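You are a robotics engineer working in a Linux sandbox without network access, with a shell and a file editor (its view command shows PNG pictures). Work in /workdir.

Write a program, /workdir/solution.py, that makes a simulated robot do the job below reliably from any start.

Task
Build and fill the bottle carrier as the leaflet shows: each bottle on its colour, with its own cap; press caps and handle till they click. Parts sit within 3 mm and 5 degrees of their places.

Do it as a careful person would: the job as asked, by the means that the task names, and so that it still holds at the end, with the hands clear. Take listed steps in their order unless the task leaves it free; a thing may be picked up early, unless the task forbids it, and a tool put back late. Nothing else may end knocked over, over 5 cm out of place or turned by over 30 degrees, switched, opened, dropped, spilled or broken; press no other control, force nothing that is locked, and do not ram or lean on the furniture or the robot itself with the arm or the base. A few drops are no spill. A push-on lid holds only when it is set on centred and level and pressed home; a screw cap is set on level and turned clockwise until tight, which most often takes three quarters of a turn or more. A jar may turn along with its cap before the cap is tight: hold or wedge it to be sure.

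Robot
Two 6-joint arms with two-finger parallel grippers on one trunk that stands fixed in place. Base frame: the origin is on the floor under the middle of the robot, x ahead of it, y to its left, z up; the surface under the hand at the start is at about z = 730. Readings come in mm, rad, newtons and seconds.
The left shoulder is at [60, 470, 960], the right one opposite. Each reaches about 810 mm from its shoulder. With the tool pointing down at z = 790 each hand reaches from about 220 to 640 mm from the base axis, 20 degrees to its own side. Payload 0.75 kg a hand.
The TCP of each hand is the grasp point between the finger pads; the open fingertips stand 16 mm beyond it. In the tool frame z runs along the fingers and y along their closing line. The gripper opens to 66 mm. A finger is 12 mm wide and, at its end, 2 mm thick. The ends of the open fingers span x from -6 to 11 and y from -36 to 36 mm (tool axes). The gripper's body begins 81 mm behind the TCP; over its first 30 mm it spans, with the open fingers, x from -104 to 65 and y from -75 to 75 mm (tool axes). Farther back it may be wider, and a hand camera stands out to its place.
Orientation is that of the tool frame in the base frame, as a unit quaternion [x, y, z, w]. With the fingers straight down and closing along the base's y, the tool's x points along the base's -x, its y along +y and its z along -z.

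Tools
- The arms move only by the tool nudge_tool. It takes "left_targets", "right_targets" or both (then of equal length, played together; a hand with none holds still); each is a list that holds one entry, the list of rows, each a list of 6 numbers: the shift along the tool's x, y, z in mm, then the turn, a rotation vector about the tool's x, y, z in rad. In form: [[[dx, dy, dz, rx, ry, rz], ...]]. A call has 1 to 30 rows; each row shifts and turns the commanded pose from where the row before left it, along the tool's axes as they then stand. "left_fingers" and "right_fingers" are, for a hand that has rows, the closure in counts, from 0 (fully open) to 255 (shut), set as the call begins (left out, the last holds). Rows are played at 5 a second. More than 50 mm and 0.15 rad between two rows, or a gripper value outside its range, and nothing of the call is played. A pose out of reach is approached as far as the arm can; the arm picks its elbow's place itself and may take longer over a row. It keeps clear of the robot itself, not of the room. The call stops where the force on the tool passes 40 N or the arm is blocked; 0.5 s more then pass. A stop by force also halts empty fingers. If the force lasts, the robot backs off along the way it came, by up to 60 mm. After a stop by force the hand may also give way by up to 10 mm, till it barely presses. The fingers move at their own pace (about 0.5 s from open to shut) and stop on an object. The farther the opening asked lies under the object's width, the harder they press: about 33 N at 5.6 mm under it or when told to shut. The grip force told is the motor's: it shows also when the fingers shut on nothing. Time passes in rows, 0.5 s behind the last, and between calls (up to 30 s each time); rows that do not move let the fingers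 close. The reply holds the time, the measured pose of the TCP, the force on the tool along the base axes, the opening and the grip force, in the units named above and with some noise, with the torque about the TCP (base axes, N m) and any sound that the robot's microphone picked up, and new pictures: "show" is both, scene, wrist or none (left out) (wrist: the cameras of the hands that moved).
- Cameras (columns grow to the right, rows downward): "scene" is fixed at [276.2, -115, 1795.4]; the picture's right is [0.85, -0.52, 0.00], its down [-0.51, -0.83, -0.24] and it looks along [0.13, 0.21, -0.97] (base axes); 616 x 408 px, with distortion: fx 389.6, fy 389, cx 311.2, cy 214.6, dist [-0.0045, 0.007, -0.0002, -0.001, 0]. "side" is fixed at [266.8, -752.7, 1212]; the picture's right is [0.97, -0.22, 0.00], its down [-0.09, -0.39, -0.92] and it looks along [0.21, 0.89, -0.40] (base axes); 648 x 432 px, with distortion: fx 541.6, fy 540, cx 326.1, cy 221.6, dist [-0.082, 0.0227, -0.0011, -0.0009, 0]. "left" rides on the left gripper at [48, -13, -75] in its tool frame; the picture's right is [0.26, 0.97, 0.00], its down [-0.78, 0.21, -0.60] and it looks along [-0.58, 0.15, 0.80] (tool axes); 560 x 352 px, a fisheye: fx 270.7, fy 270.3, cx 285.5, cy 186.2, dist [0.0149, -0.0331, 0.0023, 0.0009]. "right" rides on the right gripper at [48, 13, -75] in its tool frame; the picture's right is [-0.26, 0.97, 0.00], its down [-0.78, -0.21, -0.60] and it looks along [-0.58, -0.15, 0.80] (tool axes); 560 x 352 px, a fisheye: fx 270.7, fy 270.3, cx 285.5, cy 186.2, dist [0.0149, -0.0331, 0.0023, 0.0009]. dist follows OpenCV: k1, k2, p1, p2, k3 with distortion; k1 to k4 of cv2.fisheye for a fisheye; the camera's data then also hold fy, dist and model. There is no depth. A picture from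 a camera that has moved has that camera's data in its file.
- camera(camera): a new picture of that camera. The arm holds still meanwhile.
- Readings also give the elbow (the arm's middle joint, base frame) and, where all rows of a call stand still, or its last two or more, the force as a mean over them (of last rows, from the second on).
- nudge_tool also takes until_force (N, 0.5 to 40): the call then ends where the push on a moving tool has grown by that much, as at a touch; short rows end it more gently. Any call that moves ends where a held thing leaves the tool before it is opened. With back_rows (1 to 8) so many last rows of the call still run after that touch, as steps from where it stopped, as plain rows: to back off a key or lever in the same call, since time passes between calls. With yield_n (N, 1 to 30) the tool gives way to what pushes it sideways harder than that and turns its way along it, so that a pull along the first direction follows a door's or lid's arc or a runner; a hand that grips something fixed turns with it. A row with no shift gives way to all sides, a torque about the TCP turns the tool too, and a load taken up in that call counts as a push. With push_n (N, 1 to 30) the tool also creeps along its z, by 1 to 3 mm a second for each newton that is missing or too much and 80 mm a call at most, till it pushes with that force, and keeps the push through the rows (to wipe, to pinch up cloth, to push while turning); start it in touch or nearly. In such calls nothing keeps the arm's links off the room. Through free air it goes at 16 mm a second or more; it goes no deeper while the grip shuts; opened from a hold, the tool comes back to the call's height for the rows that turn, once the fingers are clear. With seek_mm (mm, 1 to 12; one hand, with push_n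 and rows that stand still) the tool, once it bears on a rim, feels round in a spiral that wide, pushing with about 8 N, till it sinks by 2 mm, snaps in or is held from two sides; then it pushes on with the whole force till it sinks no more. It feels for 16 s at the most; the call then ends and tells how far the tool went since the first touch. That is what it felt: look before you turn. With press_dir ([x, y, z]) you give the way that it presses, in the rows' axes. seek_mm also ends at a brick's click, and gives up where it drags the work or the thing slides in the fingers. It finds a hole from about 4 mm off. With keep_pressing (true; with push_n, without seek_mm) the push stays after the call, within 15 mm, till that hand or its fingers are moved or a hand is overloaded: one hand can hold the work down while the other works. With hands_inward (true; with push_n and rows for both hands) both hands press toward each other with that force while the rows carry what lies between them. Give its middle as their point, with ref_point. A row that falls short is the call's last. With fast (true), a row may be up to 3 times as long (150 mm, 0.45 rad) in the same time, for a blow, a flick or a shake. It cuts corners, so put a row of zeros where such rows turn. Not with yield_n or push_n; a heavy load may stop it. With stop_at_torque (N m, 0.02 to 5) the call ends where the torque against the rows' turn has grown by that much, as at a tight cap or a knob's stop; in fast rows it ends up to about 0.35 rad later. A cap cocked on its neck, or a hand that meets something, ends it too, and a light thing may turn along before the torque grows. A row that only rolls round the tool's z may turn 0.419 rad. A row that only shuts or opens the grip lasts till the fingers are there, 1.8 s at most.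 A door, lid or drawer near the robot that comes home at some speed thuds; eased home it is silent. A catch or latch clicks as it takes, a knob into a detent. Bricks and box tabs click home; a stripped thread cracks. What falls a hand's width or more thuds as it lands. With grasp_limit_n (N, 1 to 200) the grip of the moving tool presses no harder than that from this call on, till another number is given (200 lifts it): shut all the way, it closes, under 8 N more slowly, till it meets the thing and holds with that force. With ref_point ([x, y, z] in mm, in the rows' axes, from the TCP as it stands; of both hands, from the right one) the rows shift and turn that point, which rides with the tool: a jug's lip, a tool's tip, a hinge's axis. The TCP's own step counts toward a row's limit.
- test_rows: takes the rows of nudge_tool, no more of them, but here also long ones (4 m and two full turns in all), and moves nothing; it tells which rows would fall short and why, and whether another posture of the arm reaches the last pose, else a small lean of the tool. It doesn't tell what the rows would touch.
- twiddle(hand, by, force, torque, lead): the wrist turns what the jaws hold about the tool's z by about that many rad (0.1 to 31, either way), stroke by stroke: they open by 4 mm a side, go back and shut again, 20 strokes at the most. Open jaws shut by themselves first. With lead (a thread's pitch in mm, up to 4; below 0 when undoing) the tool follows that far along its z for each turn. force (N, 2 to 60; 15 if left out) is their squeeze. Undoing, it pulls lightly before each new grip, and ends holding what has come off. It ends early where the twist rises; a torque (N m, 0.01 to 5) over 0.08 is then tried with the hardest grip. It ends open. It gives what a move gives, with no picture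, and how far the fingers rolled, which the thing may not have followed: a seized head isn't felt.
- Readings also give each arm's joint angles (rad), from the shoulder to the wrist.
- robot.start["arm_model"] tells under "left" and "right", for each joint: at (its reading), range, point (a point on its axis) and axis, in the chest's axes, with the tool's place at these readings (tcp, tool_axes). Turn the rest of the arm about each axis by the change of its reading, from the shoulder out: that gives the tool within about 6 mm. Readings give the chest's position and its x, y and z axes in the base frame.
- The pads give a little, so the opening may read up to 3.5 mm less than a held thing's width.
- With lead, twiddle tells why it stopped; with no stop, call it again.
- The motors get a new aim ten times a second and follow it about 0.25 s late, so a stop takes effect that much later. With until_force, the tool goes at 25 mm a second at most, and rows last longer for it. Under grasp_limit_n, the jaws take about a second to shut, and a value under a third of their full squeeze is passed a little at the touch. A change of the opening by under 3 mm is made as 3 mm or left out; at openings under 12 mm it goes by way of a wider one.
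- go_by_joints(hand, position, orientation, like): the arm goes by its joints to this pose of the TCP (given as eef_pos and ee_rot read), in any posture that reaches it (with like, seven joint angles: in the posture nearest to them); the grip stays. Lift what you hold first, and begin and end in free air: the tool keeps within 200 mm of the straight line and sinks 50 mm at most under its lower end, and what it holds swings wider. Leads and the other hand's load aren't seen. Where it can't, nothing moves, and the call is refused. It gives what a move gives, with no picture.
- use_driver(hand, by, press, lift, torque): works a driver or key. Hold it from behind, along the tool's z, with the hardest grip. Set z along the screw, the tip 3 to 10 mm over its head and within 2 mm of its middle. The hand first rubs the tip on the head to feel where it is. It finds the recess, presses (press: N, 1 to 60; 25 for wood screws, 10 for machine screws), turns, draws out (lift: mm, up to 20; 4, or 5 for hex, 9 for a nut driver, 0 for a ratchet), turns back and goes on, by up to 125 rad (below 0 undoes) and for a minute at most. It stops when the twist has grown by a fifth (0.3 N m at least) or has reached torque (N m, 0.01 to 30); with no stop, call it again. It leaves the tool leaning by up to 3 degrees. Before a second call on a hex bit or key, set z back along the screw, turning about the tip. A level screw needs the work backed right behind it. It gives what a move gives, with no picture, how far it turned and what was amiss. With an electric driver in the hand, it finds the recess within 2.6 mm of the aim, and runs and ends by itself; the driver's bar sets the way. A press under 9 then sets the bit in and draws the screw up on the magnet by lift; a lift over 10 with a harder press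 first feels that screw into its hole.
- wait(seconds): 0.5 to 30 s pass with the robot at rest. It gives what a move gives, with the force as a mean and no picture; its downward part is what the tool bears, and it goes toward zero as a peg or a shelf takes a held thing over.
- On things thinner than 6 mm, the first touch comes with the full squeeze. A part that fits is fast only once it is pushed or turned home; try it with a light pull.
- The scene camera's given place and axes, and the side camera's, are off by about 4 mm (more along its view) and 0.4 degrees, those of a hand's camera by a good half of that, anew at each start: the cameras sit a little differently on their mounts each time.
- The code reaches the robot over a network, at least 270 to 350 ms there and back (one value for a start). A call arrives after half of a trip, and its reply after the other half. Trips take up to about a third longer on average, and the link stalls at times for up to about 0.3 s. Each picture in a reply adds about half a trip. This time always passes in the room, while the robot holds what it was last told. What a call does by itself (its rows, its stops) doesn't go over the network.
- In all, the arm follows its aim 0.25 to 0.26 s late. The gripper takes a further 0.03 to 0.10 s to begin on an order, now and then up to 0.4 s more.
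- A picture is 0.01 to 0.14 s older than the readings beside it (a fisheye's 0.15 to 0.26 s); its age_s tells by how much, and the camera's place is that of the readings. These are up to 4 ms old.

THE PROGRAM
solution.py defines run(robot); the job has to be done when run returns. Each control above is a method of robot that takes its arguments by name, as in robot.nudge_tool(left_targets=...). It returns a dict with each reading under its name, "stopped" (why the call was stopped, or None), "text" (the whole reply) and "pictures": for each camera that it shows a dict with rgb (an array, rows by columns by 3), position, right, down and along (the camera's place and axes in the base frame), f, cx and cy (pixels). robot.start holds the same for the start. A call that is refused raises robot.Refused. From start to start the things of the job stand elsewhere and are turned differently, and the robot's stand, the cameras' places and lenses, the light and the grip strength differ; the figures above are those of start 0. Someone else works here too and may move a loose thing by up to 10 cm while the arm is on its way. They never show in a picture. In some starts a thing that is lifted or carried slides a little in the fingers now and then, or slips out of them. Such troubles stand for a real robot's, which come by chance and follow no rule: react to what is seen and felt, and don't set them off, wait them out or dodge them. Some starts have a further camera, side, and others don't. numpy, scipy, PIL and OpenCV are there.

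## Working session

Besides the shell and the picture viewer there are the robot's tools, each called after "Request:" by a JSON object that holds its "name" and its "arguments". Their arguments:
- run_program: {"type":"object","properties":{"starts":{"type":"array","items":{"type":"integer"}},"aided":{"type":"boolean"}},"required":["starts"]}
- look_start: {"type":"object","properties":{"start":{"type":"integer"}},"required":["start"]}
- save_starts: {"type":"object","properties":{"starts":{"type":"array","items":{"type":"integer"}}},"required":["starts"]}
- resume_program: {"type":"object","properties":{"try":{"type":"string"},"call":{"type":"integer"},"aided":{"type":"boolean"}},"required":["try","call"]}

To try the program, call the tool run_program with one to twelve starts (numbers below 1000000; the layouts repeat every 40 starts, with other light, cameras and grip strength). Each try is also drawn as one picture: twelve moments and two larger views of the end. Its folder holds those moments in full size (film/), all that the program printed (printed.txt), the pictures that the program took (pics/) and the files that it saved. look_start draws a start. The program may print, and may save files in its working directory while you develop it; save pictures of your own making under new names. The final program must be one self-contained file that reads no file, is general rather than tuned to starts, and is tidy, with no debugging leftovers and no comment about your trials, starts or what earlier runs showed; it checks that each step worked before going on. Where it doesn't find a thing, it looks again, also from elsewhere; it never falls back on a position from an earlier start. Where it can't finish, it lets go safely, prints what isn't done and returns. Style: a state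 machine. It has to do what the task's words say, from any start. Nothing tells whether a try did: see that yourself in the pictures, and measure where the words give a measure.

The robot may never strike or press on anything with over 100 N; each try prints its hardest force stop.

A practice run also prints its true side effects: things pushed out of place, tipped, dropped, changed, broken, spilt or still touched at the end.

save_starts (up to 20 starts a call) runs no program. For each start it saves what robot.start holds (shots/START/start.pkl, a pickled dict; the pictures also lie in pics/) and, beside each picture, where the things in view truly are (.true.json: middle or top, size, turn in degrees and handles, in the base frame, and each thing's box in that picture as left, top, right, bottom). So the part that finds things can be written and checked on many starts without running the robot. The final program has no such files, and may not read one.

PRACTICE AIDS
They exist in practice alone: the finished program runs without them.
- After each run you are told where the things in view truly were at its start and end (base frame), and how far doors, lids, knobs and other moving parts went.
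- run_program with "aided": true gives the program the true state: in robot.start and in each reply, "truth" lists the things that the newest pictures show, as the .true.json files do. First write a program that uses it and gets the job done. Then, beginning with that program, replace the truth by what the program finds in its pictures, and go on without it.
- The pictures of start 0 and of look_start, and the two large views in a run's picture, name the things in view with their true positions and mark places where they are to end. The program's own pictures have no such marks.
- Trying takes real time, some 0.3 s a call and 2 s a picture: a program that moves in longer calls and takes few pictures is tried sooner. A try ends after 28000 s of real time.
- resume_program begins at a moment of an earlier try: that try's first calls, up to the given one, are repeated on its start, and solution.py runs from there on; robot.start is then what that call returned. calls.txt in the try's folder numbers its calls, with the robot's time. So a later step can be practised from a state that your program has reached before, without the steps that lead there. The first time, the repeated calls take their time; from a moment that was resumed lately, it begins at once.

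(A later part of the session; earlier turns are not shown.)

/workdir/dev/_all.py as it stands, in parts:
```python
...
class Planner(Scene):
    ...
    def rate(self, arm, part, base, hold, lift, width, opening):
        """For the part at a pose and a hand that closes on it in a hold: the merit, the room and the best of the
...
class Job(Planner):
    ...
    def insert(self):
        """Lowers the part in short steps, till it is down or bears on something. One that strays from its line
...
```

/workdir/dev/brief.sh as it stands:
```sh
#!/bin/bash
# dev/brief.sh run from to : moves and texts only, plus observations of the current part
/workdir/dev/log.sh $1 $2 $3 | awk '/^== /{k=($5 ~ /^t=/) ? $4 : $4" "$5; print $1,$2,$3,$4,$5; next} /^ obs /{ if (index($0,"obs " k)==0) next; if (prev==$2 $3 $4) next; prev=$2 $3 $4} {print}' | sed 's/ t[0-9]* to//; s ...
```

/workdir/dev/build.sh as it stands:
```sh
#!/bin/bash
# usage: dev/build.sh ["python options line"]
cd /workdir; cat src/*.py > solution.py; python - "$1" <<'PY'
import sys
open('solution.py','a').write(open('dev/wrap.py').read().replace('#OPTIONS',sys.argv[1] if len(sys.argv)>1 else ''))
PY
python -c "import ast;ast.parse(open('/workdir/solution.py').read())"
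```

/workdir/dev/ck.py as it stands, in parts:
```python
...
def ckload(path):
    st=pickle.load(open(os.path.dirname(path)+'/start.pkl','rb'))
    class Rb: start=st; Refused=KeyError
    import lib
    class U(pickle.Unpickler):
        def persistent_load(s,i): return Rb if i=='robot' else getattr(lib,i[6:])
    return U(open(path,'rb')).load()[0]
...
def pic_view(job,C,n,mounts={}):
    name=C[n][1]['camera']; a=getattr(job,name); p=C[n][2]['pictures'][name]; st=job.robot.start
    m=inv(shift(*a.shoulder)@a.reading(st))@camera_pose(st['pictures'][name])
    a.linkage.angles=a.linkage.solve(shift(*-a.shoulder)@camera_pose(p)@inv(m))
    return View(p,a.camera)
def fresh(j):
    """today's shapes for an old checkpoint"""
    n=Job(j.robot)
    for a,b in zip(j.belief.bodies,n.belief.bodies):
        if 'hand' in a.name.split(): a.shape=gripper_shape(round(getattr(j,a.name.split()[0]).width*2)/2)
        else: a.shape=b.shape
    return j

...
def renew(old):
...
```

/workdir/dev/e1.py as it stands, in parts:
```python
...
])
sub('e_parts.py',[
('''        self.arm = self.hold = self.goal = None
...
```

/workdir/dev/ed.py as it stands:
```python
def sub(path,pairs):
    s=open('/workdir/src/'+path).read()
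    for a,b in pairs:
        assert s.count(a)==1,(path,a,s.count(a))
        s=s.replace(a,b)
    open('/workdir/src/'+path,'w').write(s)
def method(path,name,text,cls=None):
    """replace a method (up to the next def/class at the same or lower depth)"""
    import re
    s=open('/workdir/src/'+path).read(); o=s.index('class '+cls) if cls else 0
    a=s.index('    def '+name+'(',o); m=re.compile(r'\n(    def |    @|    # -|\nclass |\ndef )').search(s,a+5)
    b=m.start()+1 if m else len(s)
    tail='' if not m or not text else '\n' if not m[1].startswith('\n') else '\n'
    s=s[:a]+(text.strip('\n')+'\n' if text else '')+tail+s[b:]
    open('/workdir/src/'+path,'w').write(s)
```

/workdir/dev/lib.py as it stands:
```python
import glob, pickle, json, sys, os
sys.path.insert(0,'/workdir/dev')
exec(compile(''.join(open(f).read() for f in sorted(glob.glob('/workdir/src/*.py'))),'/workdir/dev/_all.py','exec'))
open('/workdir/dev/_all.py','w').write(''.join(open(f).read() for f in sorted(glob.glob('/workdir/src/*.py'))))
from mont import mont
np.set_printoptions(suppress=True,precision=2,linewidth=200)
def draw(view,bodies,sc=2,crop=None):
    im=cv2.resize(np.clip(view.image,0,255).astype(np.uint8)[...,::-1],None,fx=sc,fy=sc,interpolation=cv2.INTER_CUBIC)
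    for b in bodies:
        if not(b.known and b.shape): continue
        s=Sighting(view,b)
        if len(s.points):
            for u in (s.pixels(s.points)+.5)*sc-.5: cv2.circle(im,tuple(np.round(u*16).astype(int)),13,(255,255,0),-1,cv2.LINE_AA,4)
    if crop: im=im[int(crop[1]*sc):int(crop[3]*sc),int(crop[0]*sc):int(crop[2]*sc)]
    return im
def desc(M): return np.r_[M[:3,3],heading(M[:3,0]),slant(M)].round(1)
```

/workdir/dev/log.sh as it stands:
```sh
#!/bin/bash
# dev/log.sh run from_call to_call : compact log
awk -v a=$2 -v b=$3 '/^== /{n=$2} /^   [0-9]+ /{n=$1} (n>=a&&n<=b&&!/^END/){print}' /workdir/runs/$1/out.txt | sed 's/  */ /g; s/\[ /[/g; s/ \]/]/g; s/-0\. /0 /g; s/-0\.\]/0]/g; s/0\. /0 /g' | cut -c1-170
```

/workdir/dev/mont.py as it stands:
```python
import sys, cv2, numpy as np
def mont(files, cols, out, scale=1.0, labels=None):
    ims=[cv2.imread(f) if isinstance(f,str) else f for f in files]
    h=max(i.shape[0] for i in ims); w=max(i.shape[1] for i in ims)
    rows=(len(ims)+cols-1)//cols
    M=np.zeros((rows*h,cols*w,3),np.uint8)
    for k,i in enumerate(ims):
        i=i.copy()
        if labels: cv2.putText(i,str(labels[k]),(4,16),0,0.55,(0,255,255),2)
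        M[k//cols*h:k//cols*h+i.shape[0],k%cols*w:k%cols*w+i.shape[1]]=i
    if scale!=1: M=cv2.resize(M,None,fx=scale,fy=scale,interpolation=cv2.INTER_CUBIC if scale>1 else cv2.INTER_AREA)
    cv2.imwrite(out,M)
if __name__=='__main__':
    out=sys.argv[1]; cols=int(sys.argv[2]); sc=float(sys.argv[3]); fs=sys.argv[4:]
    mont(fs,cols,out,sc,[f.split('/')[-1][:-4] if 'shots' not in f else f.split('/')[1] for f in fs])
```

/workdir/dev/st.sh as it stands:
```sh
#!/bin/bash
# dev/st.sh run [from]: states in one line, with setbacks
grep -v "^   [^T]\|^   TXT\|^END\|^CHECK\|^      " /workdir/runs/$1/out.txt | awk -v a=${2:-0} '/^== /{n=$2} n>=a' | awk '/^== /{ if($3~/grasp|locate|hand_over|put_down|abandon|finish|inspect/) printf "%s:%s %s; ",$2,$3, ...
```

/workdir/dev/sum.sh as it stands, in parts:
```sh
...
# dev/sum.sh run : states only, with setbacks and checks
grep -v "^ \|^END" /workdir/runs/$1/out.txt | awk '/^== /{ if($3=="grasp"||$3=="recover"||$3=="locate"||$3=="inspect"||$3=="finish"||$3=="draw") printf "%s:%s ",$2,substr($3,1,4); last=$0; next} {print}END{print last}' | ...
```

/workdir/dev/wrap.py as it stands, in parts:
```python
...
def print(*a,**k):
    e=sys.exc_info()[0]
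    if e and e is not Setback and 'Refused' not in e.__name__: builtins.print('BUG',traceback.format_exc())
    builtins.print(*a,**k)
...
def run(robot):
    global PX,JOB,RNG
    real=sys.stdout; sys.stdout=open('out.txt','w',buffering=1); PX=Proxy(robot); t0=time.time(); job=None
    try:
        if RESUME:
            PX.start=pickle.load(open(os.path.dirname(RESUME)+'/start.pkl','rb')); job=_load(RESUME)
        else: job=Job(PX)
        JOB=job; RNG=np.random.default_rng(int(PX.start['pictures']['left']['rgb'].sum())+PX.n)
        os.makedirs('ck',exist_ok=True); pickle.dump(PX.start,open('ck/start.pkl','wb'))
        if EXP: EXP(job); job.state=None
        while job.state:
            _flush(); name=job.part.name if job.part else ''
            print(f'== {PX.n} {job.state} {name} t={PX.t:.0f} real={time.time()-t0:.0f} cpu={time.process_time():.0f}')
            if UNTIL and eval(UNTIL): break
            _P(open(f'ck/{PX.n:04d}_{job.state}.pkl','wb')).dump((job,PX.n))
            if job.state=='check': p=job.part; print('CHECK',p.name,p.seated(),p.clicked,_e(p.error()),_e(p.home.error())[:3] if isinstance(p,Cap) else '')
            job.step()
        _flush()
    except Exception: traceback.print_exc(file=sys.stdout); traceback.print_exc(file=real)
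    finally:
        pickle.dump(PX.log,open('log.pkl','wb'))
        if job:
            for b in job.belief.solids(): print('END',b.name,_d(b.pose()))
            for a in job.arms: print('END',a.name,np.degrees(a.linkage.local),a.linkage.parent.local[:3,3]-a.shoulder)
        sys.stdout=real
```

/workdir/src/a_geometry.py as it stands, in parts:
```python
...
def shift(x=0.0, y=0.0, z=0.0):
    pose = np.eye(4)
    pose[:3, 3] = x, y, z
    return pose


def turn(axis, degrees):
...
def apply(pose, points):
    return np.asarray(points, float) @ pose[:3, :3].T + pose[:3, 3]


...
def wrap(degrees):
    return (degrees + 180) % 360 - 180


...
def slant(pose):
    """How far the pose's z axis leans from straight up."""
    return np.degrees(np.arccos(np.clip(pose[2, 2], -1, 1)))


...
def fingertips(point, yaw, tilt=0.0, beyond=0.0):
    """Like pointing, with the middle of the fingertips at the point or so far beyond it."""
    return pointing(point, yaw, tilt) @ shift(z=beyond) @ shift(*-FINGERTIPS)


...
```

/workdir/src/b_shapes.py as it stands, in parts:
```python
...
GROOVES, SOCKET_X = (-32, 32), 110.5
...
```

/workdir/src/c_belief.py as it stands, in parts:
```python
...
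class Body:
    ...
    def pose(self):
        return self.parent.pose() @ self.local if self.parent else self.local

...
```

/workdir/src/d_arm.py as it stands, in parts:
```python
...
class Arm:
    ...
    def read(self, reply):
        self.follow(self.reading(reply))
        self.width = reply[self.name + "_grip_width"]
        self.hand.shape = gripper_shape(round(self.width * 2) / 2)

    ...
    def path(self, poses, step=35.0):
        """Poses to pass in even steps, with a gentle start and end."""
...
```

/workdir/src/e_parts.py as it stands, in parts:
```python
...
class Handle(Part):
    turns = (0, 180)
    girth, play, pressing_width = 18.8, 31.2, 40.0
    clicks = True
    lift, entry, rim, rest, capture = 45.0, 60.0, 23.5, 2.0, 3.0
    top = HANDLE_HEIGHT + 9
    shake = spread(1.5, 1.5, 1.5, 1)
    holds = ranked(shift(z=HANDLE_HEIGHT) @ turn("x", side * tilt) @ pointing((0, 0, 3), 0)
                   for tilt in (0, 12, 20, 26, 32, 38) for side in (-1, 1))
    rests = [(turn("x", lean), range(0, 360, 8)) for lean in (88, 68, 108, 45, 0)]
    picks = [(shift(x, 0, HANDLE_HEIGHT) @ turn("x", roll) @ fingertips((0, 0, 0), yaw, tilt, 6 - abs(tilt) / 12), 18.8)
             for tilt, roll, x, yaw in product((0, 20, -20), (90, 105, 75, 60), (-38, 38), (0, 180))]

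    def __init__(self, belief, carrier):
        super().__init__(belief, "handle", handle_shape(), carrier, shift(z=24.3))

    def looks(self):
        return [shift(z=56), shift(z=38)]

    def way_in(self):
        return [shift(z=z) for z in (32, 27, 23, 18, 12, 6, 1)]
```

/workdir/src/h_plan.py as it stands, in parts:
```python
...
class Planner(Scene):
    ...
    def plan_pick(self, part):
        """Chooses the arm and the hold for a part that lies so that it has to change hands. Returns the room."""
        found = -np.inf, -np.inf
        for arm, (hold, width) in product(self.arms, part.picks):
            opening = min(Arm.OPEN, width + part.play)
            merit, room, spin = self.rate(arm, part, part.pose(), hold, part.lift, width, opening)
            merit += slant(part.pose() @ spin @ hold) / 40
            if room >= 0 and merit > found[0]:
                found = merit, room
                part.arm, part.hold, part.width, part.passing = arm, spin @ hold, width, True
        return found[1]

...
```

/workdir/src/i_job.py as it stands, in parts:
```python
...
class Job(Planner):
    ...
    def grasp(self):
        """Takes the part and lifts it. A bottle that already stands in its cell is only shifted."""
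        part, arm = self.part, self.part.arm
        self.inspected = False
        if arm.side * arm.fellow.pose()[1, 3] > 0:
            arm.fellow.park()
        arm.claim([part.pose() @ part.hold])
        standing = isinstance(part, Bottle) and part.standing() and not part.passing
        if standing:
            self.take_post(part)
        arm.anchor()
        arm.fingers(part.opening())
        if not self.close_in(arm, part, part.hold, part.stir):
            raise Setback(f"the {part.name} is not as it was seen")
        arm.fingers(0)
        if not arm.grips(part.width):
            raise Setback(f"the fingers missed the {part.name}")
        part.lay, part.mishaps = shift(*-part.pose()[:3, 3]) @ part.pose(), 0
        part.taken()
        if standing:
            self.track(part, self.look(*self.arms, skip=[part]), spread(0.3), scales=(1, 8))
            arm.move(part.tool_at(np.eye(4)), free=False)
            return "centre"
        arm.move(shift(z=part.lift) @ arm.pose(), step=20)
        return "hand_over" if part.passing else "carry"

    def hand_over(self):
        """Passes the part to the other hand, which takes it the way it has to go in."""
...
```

```bash
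cd /workdir; for s in $(seq 12 21); do echo "--- $s: snaps $(grep -c 'snap' runs/032_start$s/out.txt) $(grep -h 'Not done\|built and filled' runs/032_start$s/out.txt)"; grep -v "^   [^T]\|^   TXT\|^END\|^CHECK\|^      " runs/032_start$s/out.txt | awk '/^== /{n=$2; if($3~/hand_over|put_down|abandon/) printf "%s:%s; ",$2,$3; next} {printf "%s<%s> ",n,substr($0,1,120)} END{print ""}' | sed 's/  */ /g'; done
```

```text
--- 12: snaps 7 The carrier is built and filled.
708<The carrier is built and filled.> 
--- 13: snaps 6 Not done: handle
646<EMULATED DROP handle [ 527. -176. 1038.] 11 30> 646< TRUTH []> 646<carry: emulated slip> 679<choose: there is no room to take the handle> 684<choose: there is no room to take the handle> 691<choose: there is no room to take the handle> 698<choose: there is no room to take the handle> 705<choose: there is no room to take the handle> 712<choose: there is no room to take the handle> 719:abandon; 722<Not done: handle> 
--- 14: snaps 7 The carrier is built and filled.
472<EMULATED DROP yellow cap [484. 319. 814.] 10 43> 472< TRUTH [('yellow juice cap', [483.0, 317.0, 744.0], 0)]> 472<carry: emulated slip> 617<EMULATED DROP purple cap [389. 110. 910.] 19 39> 617< TRUTH []> 617<carry: emulated slip> 630<grasp: the purple cap is not as it was seen> 651:hand_over; 722<EMULATED DROP handle [ 457. -54. 1030.] 16 27> 722< TRUTH []> 722<carry: emulated slip> 758:hand_over; 817<The carrier is built and filled.> 
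--- 15: snaps 6 Not done: handle
259<EMULATED DROP orange bottle [452. 85. 952.] 21 36> 259< TRUTH [('orange juice bottle', [457.0, 80.0, 783.0], 0)]> 259<carry: emulated slip> 397<grasp: the red cap is not as it was seen> 672<EMULATED DROP handle [ 590. -200. 1039.] 8 27> 672< TRUTH []> 672<carry: emulated slip> 698<choose: there is no room to take the handle> 700<choose: there is no room to take the handle> 702<choose: there is no room to take the handle> 704<choose: there is no room to take the handle> 706<choose: there is no room to take the handle> 708<choose: there is no room to take the handle> 710:abandon; 711<Not done: handle> 
--- 16: snaps 7 The carrier is built and filled.
378<EMULATED DROP red cap [520. 197. 832.] 3 23> 378< TRUTH [('red juice cap', [524.0, 200.0, 744.0], 0)]> 378<carry: emulated slip> 529<EMULATED DROP green cap [487. 137. 845.] 20 39> 529< TRUTH [('green juice cap', [422.0, 113.0, 738.0], 0)]> 529<carry: emulated slip> 635<EMULATED DROP purple cap [368. 135. 904.] 17 26> 635< TRUTH []> 635<carry: emulated slip> 786<The carrier is built and filled.> 
--- 17: snaps 6 Not done: handle
204<EMULATED DROP green bottle [514. 90. 923.] 11 22> 204< TRUTH [('green juice bottle', [483.0, 141.0, 755.0], 90)]> 204<carry: emulated slip> 239:hand_over; 480<EMULATED DROP orange cap [428. 161. 900.] 16 28> 480< TRUTH []> 480<carry: emulated slip> 493<grasp: the orange cap is not as it was seen> 518:hand_over; 667<EMULATED DROP blue cap [467. 124. 855.] 16 25> 667< TRUTH [('blue juice cap', [496.0, 167.0, 738.0], 180)]> 667<carry: emulated slip> 680<grasp: the blue cap is not as it was seen> 704:hand_over; 766<grasp: the purple cap is not as it was seen> 866<EMULATED DROP handle [ 636. -182. 961.] 3 26> 866< TRUTH []> 866<carry: emulated slip> 964<grasp: the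 handle is not as it was seen> 1001<grasp: the handle is not as it was seen> 1023<choose: there is no room to take the handle> 1026<choose: there is no room to take the handle> 1028<choose: there is no room to take the handle> 1030<choose: there is no room to take the handle> 1032:abandon; 1033<Not done: handle> 
--- 18: snaps 7 The carrier is built and filled.
429<EMULATED DROP orange cap [408. 255. 808.] 8 34> 429< TRUTH [('orange juice cap', [400.0, 255.0, 738.0], 0)]> 429<carry: emulated slip> 576<EMULATED DROP blue cap [456. 167. 899.] 15 27> 576< TRUTH [('blue juice cap', [509.0, 173.0, 738.0], 180)]> 576<carry: emulated slip> 589<grasp: the blue cap is not as it was seen> 611:hand_over; 671<EMULATED DROP purple cap [405. 129. 904.] 12 33> 671< TRUTH []> 671<carry: emulated slip> 753<EMULATED DROP handle [ 586. -120. 1009.] 9 30> 753< TRUTH []> 753<carry: emulated slip> 796:hand_over; 863<The carrier is built and filled.> 
--- 19: snaps 6 Not done: handle
260<EMULATED DROP orange bottle [639. 383. 950.] 5 31> 260< TRUTH [('orange juice bottle', [638.0, 382.0, 789.0], 0)]> 260<carry: emulated slip> 511<EMULATED DROP green cap [469. 431. 799.] 1 26> 511< TRUTH [('green juice cap', [463.0, 431.0, 744.0], 0)]> 511<carry: emulated slip> 666<EMULATED DROP handle [ 635. -189. 982.] 4 28> 666< TRUTH []> 666<carry: emulated slip> 687<choose: there is no room to take the handle> 689<choose: there is no room to take the handle> 691<choose: there is no room to take the handle> 693<choose: there is no room to take the handle> 695<choose: there is no room to take the handle> 697<choose: there is no room to take the handle> 699:abandon; 700<Not done: handle> 
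--- 20: snaps 7 The carrier is built and filled.
373<EMULATED DROP red cap [488. 152. 901.] 13 28> 373< TRUTH [('red juice cap', [494.0, 146.0, 738.0], 0)]> 373<carry: emulated slip> 726<The carrier is built and filled.> 
--- 21: snaps 7 The carrier is built and filled.
294<EMULATED DROP yellow bottle [586. 202. 954.] 2 17> 294< TRUTH [('yellow juice bottle', [608.0, 44.0, 755.0], 90)]> 294<carry: emulated slip> 327:hand_over; 434<EMULATED DROP red cap [470. 132. 840.] 6 14> 434< TRUTH [('red juice cap', [485.0, 140.0, 738.0], 0)]> 434<carry: emulated slip> 584<EMULATED DROP green cap [456. 239. 898.] 9 20> 584< TRUTH [('green juice cap', [495.0, 235.0, 744.0], 180)]> 584<carry: emulated slip> 598<grasp: the green cap is not as it was seen> 610<grasp: the green cap is not as it was seen> 626<grasp: the green cap is not as it was seen> 645:hand_over; 747<EMULATED DROP purple cap [326. 189. 900.] 5 33> 747< TRUTH []> 747<carry: emulated slip> 818<EMULATED DROP handle [ 486. -95. 1037.] 13 24> 818< TRUTH []> 818<carry: emulated slip> 859:hand_over; 920<The carrier is built and filled.> 
```

```bash
cd /workdir; for s in 13 15 17 19; do grep "END handle\|END blue tray" runs/032_start$s/out.txt; done; cd dev; f=""; for p in 13:670 13:679 15:690 15:698 19:680 19:687 17:1015 17:1023; do s=${p%:*}; n=${p#*:}; f="$f $(ls ../runs/032_start$s/ov/*r.jpg | awk -F/ -v b=$n '{k=substr($NF,1,4)+0; if(k<=b)l=$0}END{print l}')"; done; python mont.py /tmp/m.png 2 0.85 $f
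```

```text
END blue tray [ 516.8 -286.7  730.   -92.8    0. ]
END handle [501.7 -90.3 737.4  80.8  90.2]
END blue tray [ 582.9 -261.5  730.1  -91.5    0. ]
END handle [ 557.9 -237.   758.3  110.2   97.5]
END blue tray [ 583.  -181.4  730.3  -89.7    0. ]
END handle [577.9 419.  733.8   0.3  90.8]
END blue tray [ 581.6 -185.4  730.1  -90.2    0. ]
END handle [ 545.1 -239.5  750.6  105.1   93.1]
```

View /tmp/m.png

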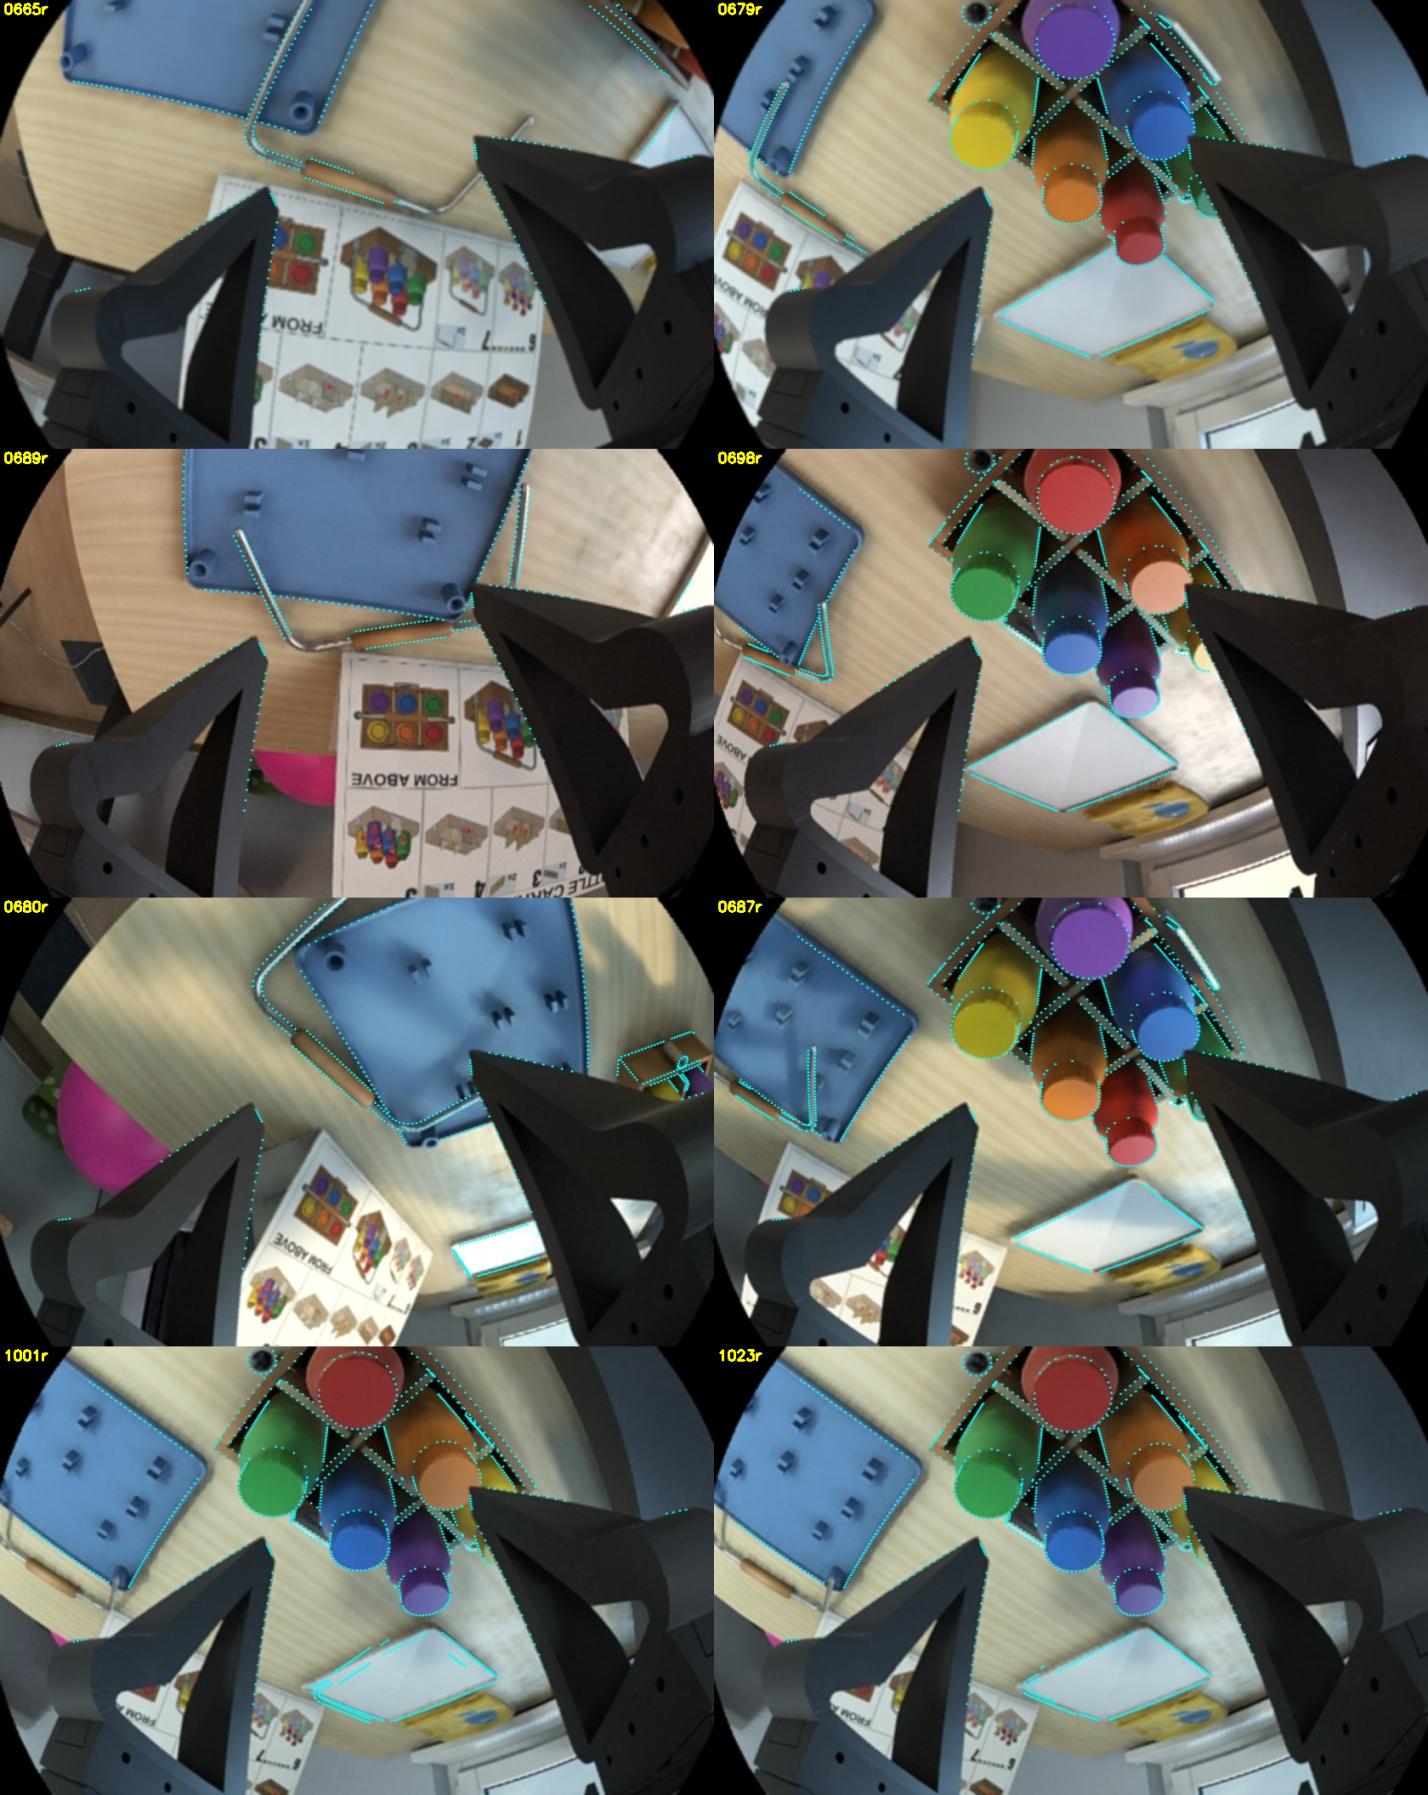

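```bash
cd /workdir/dev; cat > h1.py <<'EOF'
from ck import *
for s,n in ((13,679),(15,698),(19,687)):
    j=renew(ckload(f'../runs/032_start{s}/ck/{n:04d}_choose.pkl')); p=j.handle
    print(s,'grip',apply(p.pose(),(0,0,148)).round(),'legs',apply(p.pose(),[(110,0,0),(-110,0,0)]).round().tolist())
    out=[]
    for tilt,roll,x,yaw in product((0,20,-20,35,-35),(60,75,90,105,120,135),(-38,38,-64,64),(0,180)):
        w=18.8 if abs(x)<50 else 7.4
        hold=shift(x,0,148)@turn('x',roll)@fingertips((0,0,0),yaw,tilt,(6 if w>10 else 3)-abs(tilt)/12)
        for arm in j.arms:
            m,room,spin=j.rate(arm,p,p.pose(),hold,45,w,w+20)
            if np.isfinite(room): out.append((round(room,1),round(m,1),arm.name,tilt,roll,x,yaw))
    print(sorted(out,reverse=True)[:5]); print([o for o in sorted(out,reverse=True) if abs(o[5])<50][:4])
    out=[]
    for tilt,z,x,yaw in product((0,20,-20,35,-35),(110,80,50),(-110.5,110.5),(90,270)):
        hold=shift(x,0,z)@turn('x',90)@fingertips((0,0,0),yaw,tilt,3-abs(tilt)/12)
        for arm in j.arms:
            m,room,spin=j.rate(arm,p,p.pose(),hold,45,7.4,30)
            if np.isfinite(room): out.append((round(room,1),round(m,1),arm.name,tilt,z,x,yaw))
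    print('legs',sorted(out,reverse=True)[:5])
EOF
OMP_NUM_THREADS=1 python h1.py | sed 's/np.float64//g'
```

```text
Traceback (most recent call last):
  File "/workdir/dev/h1.py", line 3, in <module>
    j=renew(ckload(f'../runs/032_start{s}/ck/{n:04d}_choose.pkl')); p=j.handle
  File "/workdir/dev/ck.py", line 30, in renew
    job=Job(old.robot); m={id(a):b for a,b in zip(old.belief.bodies,job.belief.bodies)}; m.update({id(a):b for a,b in zip(old.arms,job.arms)})
            ^^^^^^^^^
AttributeError: 'Job' object has no attribute 'robot'. Did you mean: 'room'?
```

```bash
cd /workdir/dev; sed -i 's/Job(old.robot)/Job(old.left.robot)/; s/st=job.robot.start/st=job.left.robot.start/; s/Job(j.robot)/Job(j.left.robot)/' ck.py; OMP_NUM_THREADS=1 python h1.py | sed 's/np.float64//g'
```

```text
13 grip [ 647. -113.  738.] legs [[518.0, 19.0, 728.0], [484.0, -198.0, 748.0]]
[((7.4), (2.9), 'right', 20, 105, 64, 180), ((7.0), (2.5), 'right', -20, 105, 64, 0), ((6.1), (3.0), 'right', 35, 105, 64, 180), ((4.6), (2.7), 'right', -35, 105, 64, 0), ((1.2), (0.2), 'right', -35, 120, 64, 0)]
[((0.8), (-0.1), 'right', 35, 105, 38, 180), ((-0.3), (-6.2), 'right', -35, 105, 38, 0), ((-1.8), (-7.2), 'right', 20, 120, 38, 180), ((-6.0), (-12.0), 'right', -20, 120, 38, 0)]
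legs [((10.6), (3.3), 'right', -35, 50, 110.5, 270), ((10.4), (3.4), 'right', 35, 50, 110.5, 90), ((10.4), (3.2), 'right', -20, 50, 110.5, 270), ((10.3), (3.8), 'right', 20, 50, 110.5, 90), ((10.2), (3.7), 'right', 0, 50, 110.5, 90)]
15 grip [ 696. -185.  739.] legs [[520.0, -133.0, 758.0], [597.0, -339.0, 758.0]]
[((-6.5), (-13.0), 'right', 20, 135, -38, 180), ((-7.5), (-13.5), 'right', -20, 135, -38, 0), ((-8.4), (-15.1), 'right', 20, 135, 38, 180), ((-8.8), (-14.9), 'right', 0, 135, -64, 180), ((-9.1), (-15.3), 'right', 0, 135, 38, 0)]
[((-6.5), (-13.0), 'right', 20, 135, -38, 180), ((-7.5), (-13.5), 'right', -20, 135, -38, 0), ((-8.4), (-15.1), 'right', 20, 135, 38, 180), ((-9.1), (-15.3), 'right', 0, 135, 38, 0)]
legs [((12.3), (3.1), 'right', 35, 110, -110.5, 90), ((12.1), (2.2), 'right', -35, 110, -110.5, 270), ((10.3), (3.8), 'right', 35, 80, -110.5, 90), ((9.5), (3.7), 'right', 35, 110, 110.5, 90), ((8.8), (2.8), 'right', -35, 80, -110.5, 270)]
19 grip [ 689. -199.  740.] legs [[518.0, -133.0, 761.0], [576.0, -345.0, 741.0]]
[((-3.1), (-9.1), 'right', -20, 135, -64, 0), ((-3.3), (-9.9), 'right', 20, 135, -64, 180), ((-4.3), (-10.7), 'right', 0, 135, -64, 0), ((-5.0), (-11.0), 'right', 0, 135, -64, 180), ((-5.2), (-11.8), 'right', 20, 135, -38, 180)]
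[((-5.2), (-11.8), 'right', 20, 135, -38, 180), ((-5.3), (-11.1), 'right', -20, 135, -38, 0), ((-5.9), (-12.3), 'right', 0, 135, -38, 0), ((-6.7), (-12.7), 'right', 0, 135, -38, 180)]
legs [((19.9), (2.6), 'right', -35, 50, -110.5, 270), ((19.8), (2.7), 'right', -20, 50, -110.5, 270), ((19.7), (3.8), 'right', 20, 50, -110.5, 90), ((19.7), (3.6), 'right', 35, 50, -110.5, 90), ((17.1), (2.8), 'right', 20, 80, -110.5, 90)]
```

```bash
cd /workdir; cat > /tmp/e.py <<'EOF'
import sys; sys.path.insert(0,'/workdir/dev')
from ed import *
sub('e_parts.py',[('''             for tilt, roll, x, yaw in product((0, 20, -20), (90, 105, 75, 60), (-38, 38), (0, 180))]
''','''             for tilt, roll, x, yaw in product((0, 20, -20), (90, 105, 75, 60), (-38, 38), (0, 180))]
    picks += [(shift(x, 0, z) @ turn("x", 90) @ fingertips((0, 0, 0), yaw, tilt, 3 - abs(tilt) / 12), 7.4)
              for tilt, z, x, yaw in product((0, 25, -25), (105, 70), (-SOCKET_X, SOCKET_X), (90, -90))]
''')])
sub('h_plan.py',[('''            merit += slant(part.pose() @ spin @ hold) / 40
''','''            merit += slant(part.pose() @ spin @ hold) / 40 - 4 * (width < part.girth)
''')])
EOF
python /tmp/e.py
python - <<'EOF'
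s=open('/workdir/dev/wrap.py').read()
s=s.replace("""        if RESUME:
""","""        global RESUME
        if isinstance(RESUME,list):
            def when(p):
                n=os.path.basename(p)[:4].lstrip('0'); return [float(l.split('t=')[1].split()[0]) for l in open(os.path.dirname(p)+'/../out.txt') if l.startswith(f'== {n} ')][0]
            RESUME=min(RESUME,key=lambda p:abs(when(p)-robot.start['time_s']))
        if RESUME:
""",1)
open('/workdir/dev/wrap.py','w').write(s)
EOF
for p in 13:679 15:698 19:687; do grep "^== ${p#*:} " runs/032_start${p%:*}/out.txt; done
dev/build.sh "RESUME=['/workdir/runs/032_start13/ck/0679_choose.pkl','/workdir/runs/032_start15/ck/0698_choose.pkl','/workdir/runs/032_start19/ck/0687_choose.pkl']; UNTIL='job.setbacks>7 or PX.n>1000'"
```

```text
== 679 choose handle t=1233 real=1467 cpu=90
== 679 recover handle t=1233 real=1467 cpu=90
== 679 locate handle t=1233 real=1467 cpu=90
== 698 choose handle t=1273 real=1480 cpu=87
== 698 recover handle t=1273 real=1480 cpu=87
== 698 locate handle t=1273 real=1480 cpu=87
== 687 choose handle t=1248 real=1413 cpu=75
== 687 recover handle t=1248 real=1413 cpu=75
== 687 locate handle t=1248 real=1413 cpu=75
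```

Request:
{"name": "resume_program", "arguments": {"try": "runs/032_start13", "call": 679, "aided": true}}

```text
start 13: the program ran to its end; ended at 1660 s after 185 calls; force stops 0; side effects: none; picture: runs/033_start13/film.png
truly, at the start (base frame, mm): plywood carrier base middle [509.0, 8.0, 755.0], turned -71.0 degrees; long divider middle [515.0, -290.0, 766.0], turned -93.0 degrees; short divider middle [462.0, -242.0, 766.0], turned -93.0 degrees; short divider middle [407.0, -239.0, 766.0], turned -93.0 degrees; picnic name plate middle [425.0, -363.0, 765.0], turned -93.0 degrees; red juice bottle middle [539.0, 294.0, 789.0], turned -91.0 degrees; orange juice bottle middle [617.0, 369.0, 789.0], turned -91.0 degrees; yellow juice bottle middle [538.0, 218.0, 789.0], turned -91.0 degrees; green juice bottle middle [615.0, 217.0, 789.0], turned -91.0 degrees; blue juice bottle middle [540.0, 370.0, 789.0], turned -91.0 degrees; purple juice bottle middle [616.0, 293.0, 789.0], turned -91.0 degrees; red juice cap middle [476.0, 207.0, 744.0], turned -91.0 degrees; orange juice cap middle [285.0, 212.0, 738.0], turned 137.0 degrees; yellow juice cap middle [478.0, 347.0, 744.0], turned -91.0 degrees; green juice cap middle [430.0, 383.0, 744.0], turned -91.0 degrees; blue juice cap middle [454.0, 278.0, 744.0], turned 93.0 degrees
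truly, at the end (base frame, mm): plywood carrier base middle [314.0, 26.0, 755.0], turned -87.0 degrees; long divider middle [319.0, 26.0, 767.0], turned -87.0 degrees; short divider middle [317.0, 58.0, 767.0], turned -177.0 degrees; short divider middle [321.0, -6.0, 767.0], turned -177.0 degrees; picnic name plate middle [243.0, 22.0, 771.0], turned -87.0 degrees; red juice bottle middle [348.0, 91.0, 790.0], turned -117.0 degrees; orange juice bottle middle [351.0, 28.0, 790.0], turned -157.0 degrees; yellow juice bottle middle [355.0, -36.0, 790.0], turned -69.0 degrees; green juice bottle middle [283.0, 88.0, 790.0], turned -87.0 degrees; blue juice bottle middle [286.0, 23.0, 790.0], turned -117.0 degrees; purple juice bottle middle [288.0, -41.0, 790.0], turned -163.0 degrees; red juice cap middle [348.0, 91.0, 842.0], turned -73.0 degrees; orange juice cap middle [351.0, 28.0, 842.0], turned 117.0 degrees; yellow juice cap middle [355.0, -36.0, 842.0], turned -54.0 degrees; green juice cap middle [283.0, 88.0, 842.0], turned 153.0 degrees; blue juice cap middle [286.0, 23.0, 842.0], turned 52.0 degrees
```

Request:
{"name": "resume_program", "arguments": {"try": "runs/032_start15", "call": 698, "aided": true}}

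```text
start 15: the program ran to its end; ended at 1511 s after 107 calls; force stops 0; side effects: none; picture: runs/034_start15/film.png
truly, at the start (base frame, mm): plywood carrier base middle [494.0, 21.0, 755.0], turned 175.0 degrees; long divider middle [586.0, -261.0, 766.0], turned -91.0 degrees; short divider middle [532.0, -215.0, 766.0], turned -91.0 degrees; short divider middle [477.0, -214.0, 766.0], turned -91.0 degrees; picnic name plate middle [499.0, -337.0, 765.0], turned -91.0 degrees; red juice bottle middle [587.0, 279.0, 789.0], turned -92.0 degrees; orange juice bottle middle [666.0, 352.0, 789.0], turned -92.0 degrees; yellow juice bottle middle [585.0, 203.0, 789.0], turned -92.0 degrees; green juice bottle middle [662.0, 201.0, 789.0], turned -92.0 degrees; blue juice bottle middle [585.0, 365.0, 789.0], turned -8.0 degrees; purple juice bottle middle [664.0, 276.0, 789.0], turned -92.0 degrees; red juice cap middle [522.0, 192.0, 744.0], turned -92.0 degrees; orange juice cap middle [367.0, 178.0, 738.0], turned 60.0 degrees; yellow juice cap middle [526.0, 332.0, 744.0], turned -92.0 degrees; green juice cap middle [479.0, 370.0, 744.0], turned -92.0 degrees; blue juice cap middle [524.0, 262.0, 744.0], turned -92.0 degrees
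truly, at the end (base frame, mm): plywood carrier base middle [320.0, 21.0, 755.0], turned 93.0 degrees; long divider middle [316.0, 21.0, 767.0], turned -87.0 degrees; short divider middle [317.0, -12.0, 767.0], turned -177.0 degrees; short divider middle [314.0, 52.0, 767.0], turned -177.0 degrees; picnic name plate middle [391.0, 25.0, 771.0], turned 93.0 degrees; red juice bottle middle [287.0, -46.0, 790.0], turned -133.0 degrees; orange juice bottle middle [284.0, 19.0, 790.0], turned -130.0 degrees; yellow juice bottle middle [280.0, 83.0, 790.0], turned -88.0 degrees; green juice bottle middle [353.0, -41.0, 790.0], turned -103.0 degrees; blue juice bottle middle [349.0, 22.0, 790.0], turned -34.0 degrees; purple juice bottle middle [347.0, 85.0, 790.0], turned 136.0 degrees; red juice cap middle [287.0, -46.0, 842.0], turned -134.0 degrees; orange juice cap middle [284.0, 19.0, 842.0], turned 63.0 degrees; yellow juice cap middle [280.0, 83.0, 842.0], turned -134.0 degrees; green juice cap middle [353.0, -41.0, 842.0], turned 134.0 degrees; blue juice cap middle [349.0, 22.0, 842.0], turned -134.0 degrees
```

```bash
cd /workdir; dev/st.sh 033_start13; dev/st.sh 034_start15; grep -c snap runs/033_start13/out.txt runs/034_start15/out.txt; dev/brief.sh 033_start13 679 730 120
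```

```text
679:grasp han; 690:hand_over han; <hand_over: the handle is not as it was seen> 697:hand_over han; <hand_over: the handle is not seen in the fingers> 698:hand_over han; <hand_over: the handle is not seen in the fingers> 699:put_down han; 706:locate han; 713:inspect han; 720:grasp yel; 740:inspect yel; 747:grasp han; 757:hand_over han; <hand_over: the right arm was stopped: stopped in row 15 (right hand): the held thing left the tool; the commanded pose is now the > 761:locate han; 778:inspect han; 784:grasp han; 794:hand_over han; 853:inspect han; 862:finish han; <The carrier is built and filled.> 
698:grasp han; 708:hand_over han; <hand_over: the handle is not seen in the fingers> 709:hand_over han; <hand_over: the handle is not as it was seen> 716:hand_over han; <hand_over: the handle is not seen in the fingers> 717:put_down han; 723:locate han; 731:inspect han; 739:grasp han; 748:hand_over han; 795:inspect han; 803:finish han; <The carrier is built and filled.> 
runs/033_start13/out.txt:1
runs/034_start15/out.txt:1
== 679 choose handle t=0
== 679 grasp handle t=0
 681 r fingers 105 w 38.6 F 0.0
 682 r [533 -201 837] err [-0.4 -0.5 0] 0.3d F [2 0 1] 
 obs handle 0683r q=0.80 [-0.3 0 1.6 -0.5 0 0.9]
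 684 r [545 -206 784] err [-0.3 1.4 0.1] 0.3d F [-4 -3 2] 
 obs handle 0685r q=0.81 [0.5 0.3 0.4 0.2 0 -0.1]
 686 r [550 -207 763] err [0.1 1.2 0.1] 0.4d F [-4 -3 2] 
 687 r [550 -207 763] err [1.3 0.6 0.4] 0.3d F [-3 -1 1] 
 688 r [550 -207 763] err [0.4 0 0.1] 0.3d F [-2 -1 1] 
 689 r fingers 254 w 6.6 F 32.9
 690 r [549 -208 808] err [-0.8 -0.3 -1.4] 0.5d F [0 0 -4] 
== 690 hand_over handle t=1250
 obs handle 0691r q=0.69 [0.9 3.8 1.6 10.4 -1.6 -4.1]
 obs handle 0691r q=0.71 [-4.4 -35.9 -1.3 -4.4 0.1 -11.1]
 692 r [467 -46 1188] err [-1.8 1 -5.5] 0.8d F [2 1 -1] 
 obs handle 0693r q=0.35 [-0.4 2.1 0.4 0.1 0.3 1]
 obs handle 0693r q=0.39 [-3.6 8.2 -6.1 10.9 2.7 0.5]
 obs handle 0693r q=0.44 [-3.7 3.8 -6.4 18.4 2.1 -7.9]
 695 l fingers 61 w 49.9 F 0.0
 696 l [415 144 1176] err [-1.1 2.4 -1.3] 0.7d F [-3 0 -1] 
 obs handle 0697l q=0.29 [0.8 -1 -0.4 1.2 0.4 0.7]
 obs handle 0697l q=0.34 [-0.8 6.6 -0.5 3.1 1.8 2.2]
 obs handle 0697l q=0.32 [-3 7.3 -4.4 4.6 3.2 0.8]
hand_over: the handle is not as it was seen
== 697 recover handle t=1264
== 697 hand_over handle t=1264
 obs handle 0698r q=0.34 [-4.2 8.1 -7.1 9.2 3.7 0.5]
 obs handle 0698r q=0.42 [-4.1 8.5 -8.4 22.4 2.5 -6.7]
 obs handle 0698r q=0.31 [-5.2 -28.3 3.6 9.5 1.3 -11.3]
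hand_over: the handle is not seen in the fingers
== 698 recover handle t=1264
== 698 hand_over handle t=1264
 obs handle 0699r q=0.51 [-4.3 15.5 -6.8 12.1 3.2 0.2]
 obs handle 0699r q=0.28 [-4.3 8.8 -10.2 21.7 3 -7]
 obs handle 0699r q=0.31 [-5.5 -22.1 2.9 12 2 -10]
hand_over: the handle is not seen in the fingers
== 699 recover handle t=1264
== 699 put_down handle t=1264
 700 r [546 -118 806] err [-2.7 8 4.1] 1.0d F [1 1 4] 
 701 r [546 -118 771] err [-4.5 3.1 -1.5] 0.6d F [-2 0 3] 
 702 r [546 -118 771] err [0.6 -3.6 -1.7] 1.3d F [-1 -1 2] 
 703 r [546 -118 771] err [1 -2.3 -2.3] 0.8d F [-1 -1 3] 
 704 r [546 -118 765] err [0.3 -1.9 -3.2] 0.7d F [0 1 2] 2
 705 r fingers 105 w 38.6 F 0.0
 706 r [546 -120 831] err [-0.8 0.6 -0.4] 0.3d F [1 0 -3] 
== 706 locate handle t=1280
 707 l [300 330 1000] err [-0.9 -0.7 0.1] 0.6d F [3 -1 0] 
 708 r [506 -89 967] err [-0.3 0.4 1.6] 0.3d F [0 0 -3] 
 709 r fingers 0 w 65.9 F 0.0
 710 l [467 111 984] err [-0.9 1.9 0.5] 0.1d F [-3 4 0] 
 711 l fingers 0 w 65.9 F 0.1
 obs handle 0712r q=0.82 [1.9 -3.6 -7.2 -1.1 -0.7 1.1]
 obs handle 0713l q=0.77 [0.5 -1.7 1.9 0.5 0.3 1]
 obs handle 0712r+0713l q=0.75 [0.1 -0.4 0.2 -0.1 0.1 0.1]
 obs handle 0712r q=0.68 [0 -0.1 0 0 0 0]
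 obs handle 0712r q=0.77 [0.6 -0.1 0.2 0 -0.3 0]
 obs handle 0713l q=0.83 [-0.2 -0.1 0.1 0 0.1 0]
== 713 choose handle t=1298
== 713 inspect handle t=1298
 715 r [300 -330 1000] err [-0.7 -0.9 -1] 0.4d F [4 2 1] 
 716 l [305 80 938] err [1.6 -1.6 0.9] 0.5d F [3 -5 -1] 
 718 l [300 330 1000] err [-0.1 0.2 -0.5] 0.2d F [3 -2 0] 
 719 r [303 -24 931] err [-1.3 0.3 -1.2] 0.4d F [-3 -4 0] 
== 720 choose handle t=1323
== 720 grasp yellow bottle
 721 l [440 83 902] err [1.4 0.9 -2.2] 0.6d F [-5 3 1] 
 723 r fingers 15 w 61.6 F 0.0
 724 r [354 -34 896] err [-0.1 0.3 -0.1] 0.2d F [-4 -6 0] 
 obs yellow bottle 0725r q=0.84 [0 0.4 0 0 0 0]
 726 r [356 -31 843] err [0.3 -1.8 -0.1] 0.5d F [2 2 1] 
 obs yellow bottle 0727r q=0.88 [-0.2 -0.3 0 0 0 0]
 728 r [357 -30 821] err [-0.2 -1.7 -1.5] 0.5d F [0 -1 2] 
 729 r [357 -30 821] err [-0.5 0.1 -2.1] 0.2d F [1 2 1] 
 730 r fingers 254 w 48.4 F 33.2
 obs yellow bottle 0731l+0732r q=0.88 [0.3 1.1 0.1 0 0 0]
```

```bash
cd /workdir; cat > /tmp/e.py <<'EOF'
import sys; sys.path.insert(0,'/workdir/dev')
from ed import *
sub('i_job.py',[('''        """Takes the part and lifts it. A bottle that already stands in its cell is only shifted."""''','''        """Takes the part and lifts it. A bottle that already stands in its cell is only shifted, and a part that
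        can be had only by a thin end is only brought nearer."""'''),
('''        return "hand_over" if part.passing else "carry"

    def hand_over''','''        return "put_down" if part.width < part.girth else "hand_over" if part.passing else "carry"

    def hand_over''')])
EOF
python /tmp/e.py; rm -f runs/03[234]_*/log.pkl
dev/build.sh "DROP=lambda p,r: isinstance(p,Board) and r.random()<0.45; UNTIL='job.setbacks>6 or job.boards[3].done or PX.n>600'"
```

```text
(no output)
```

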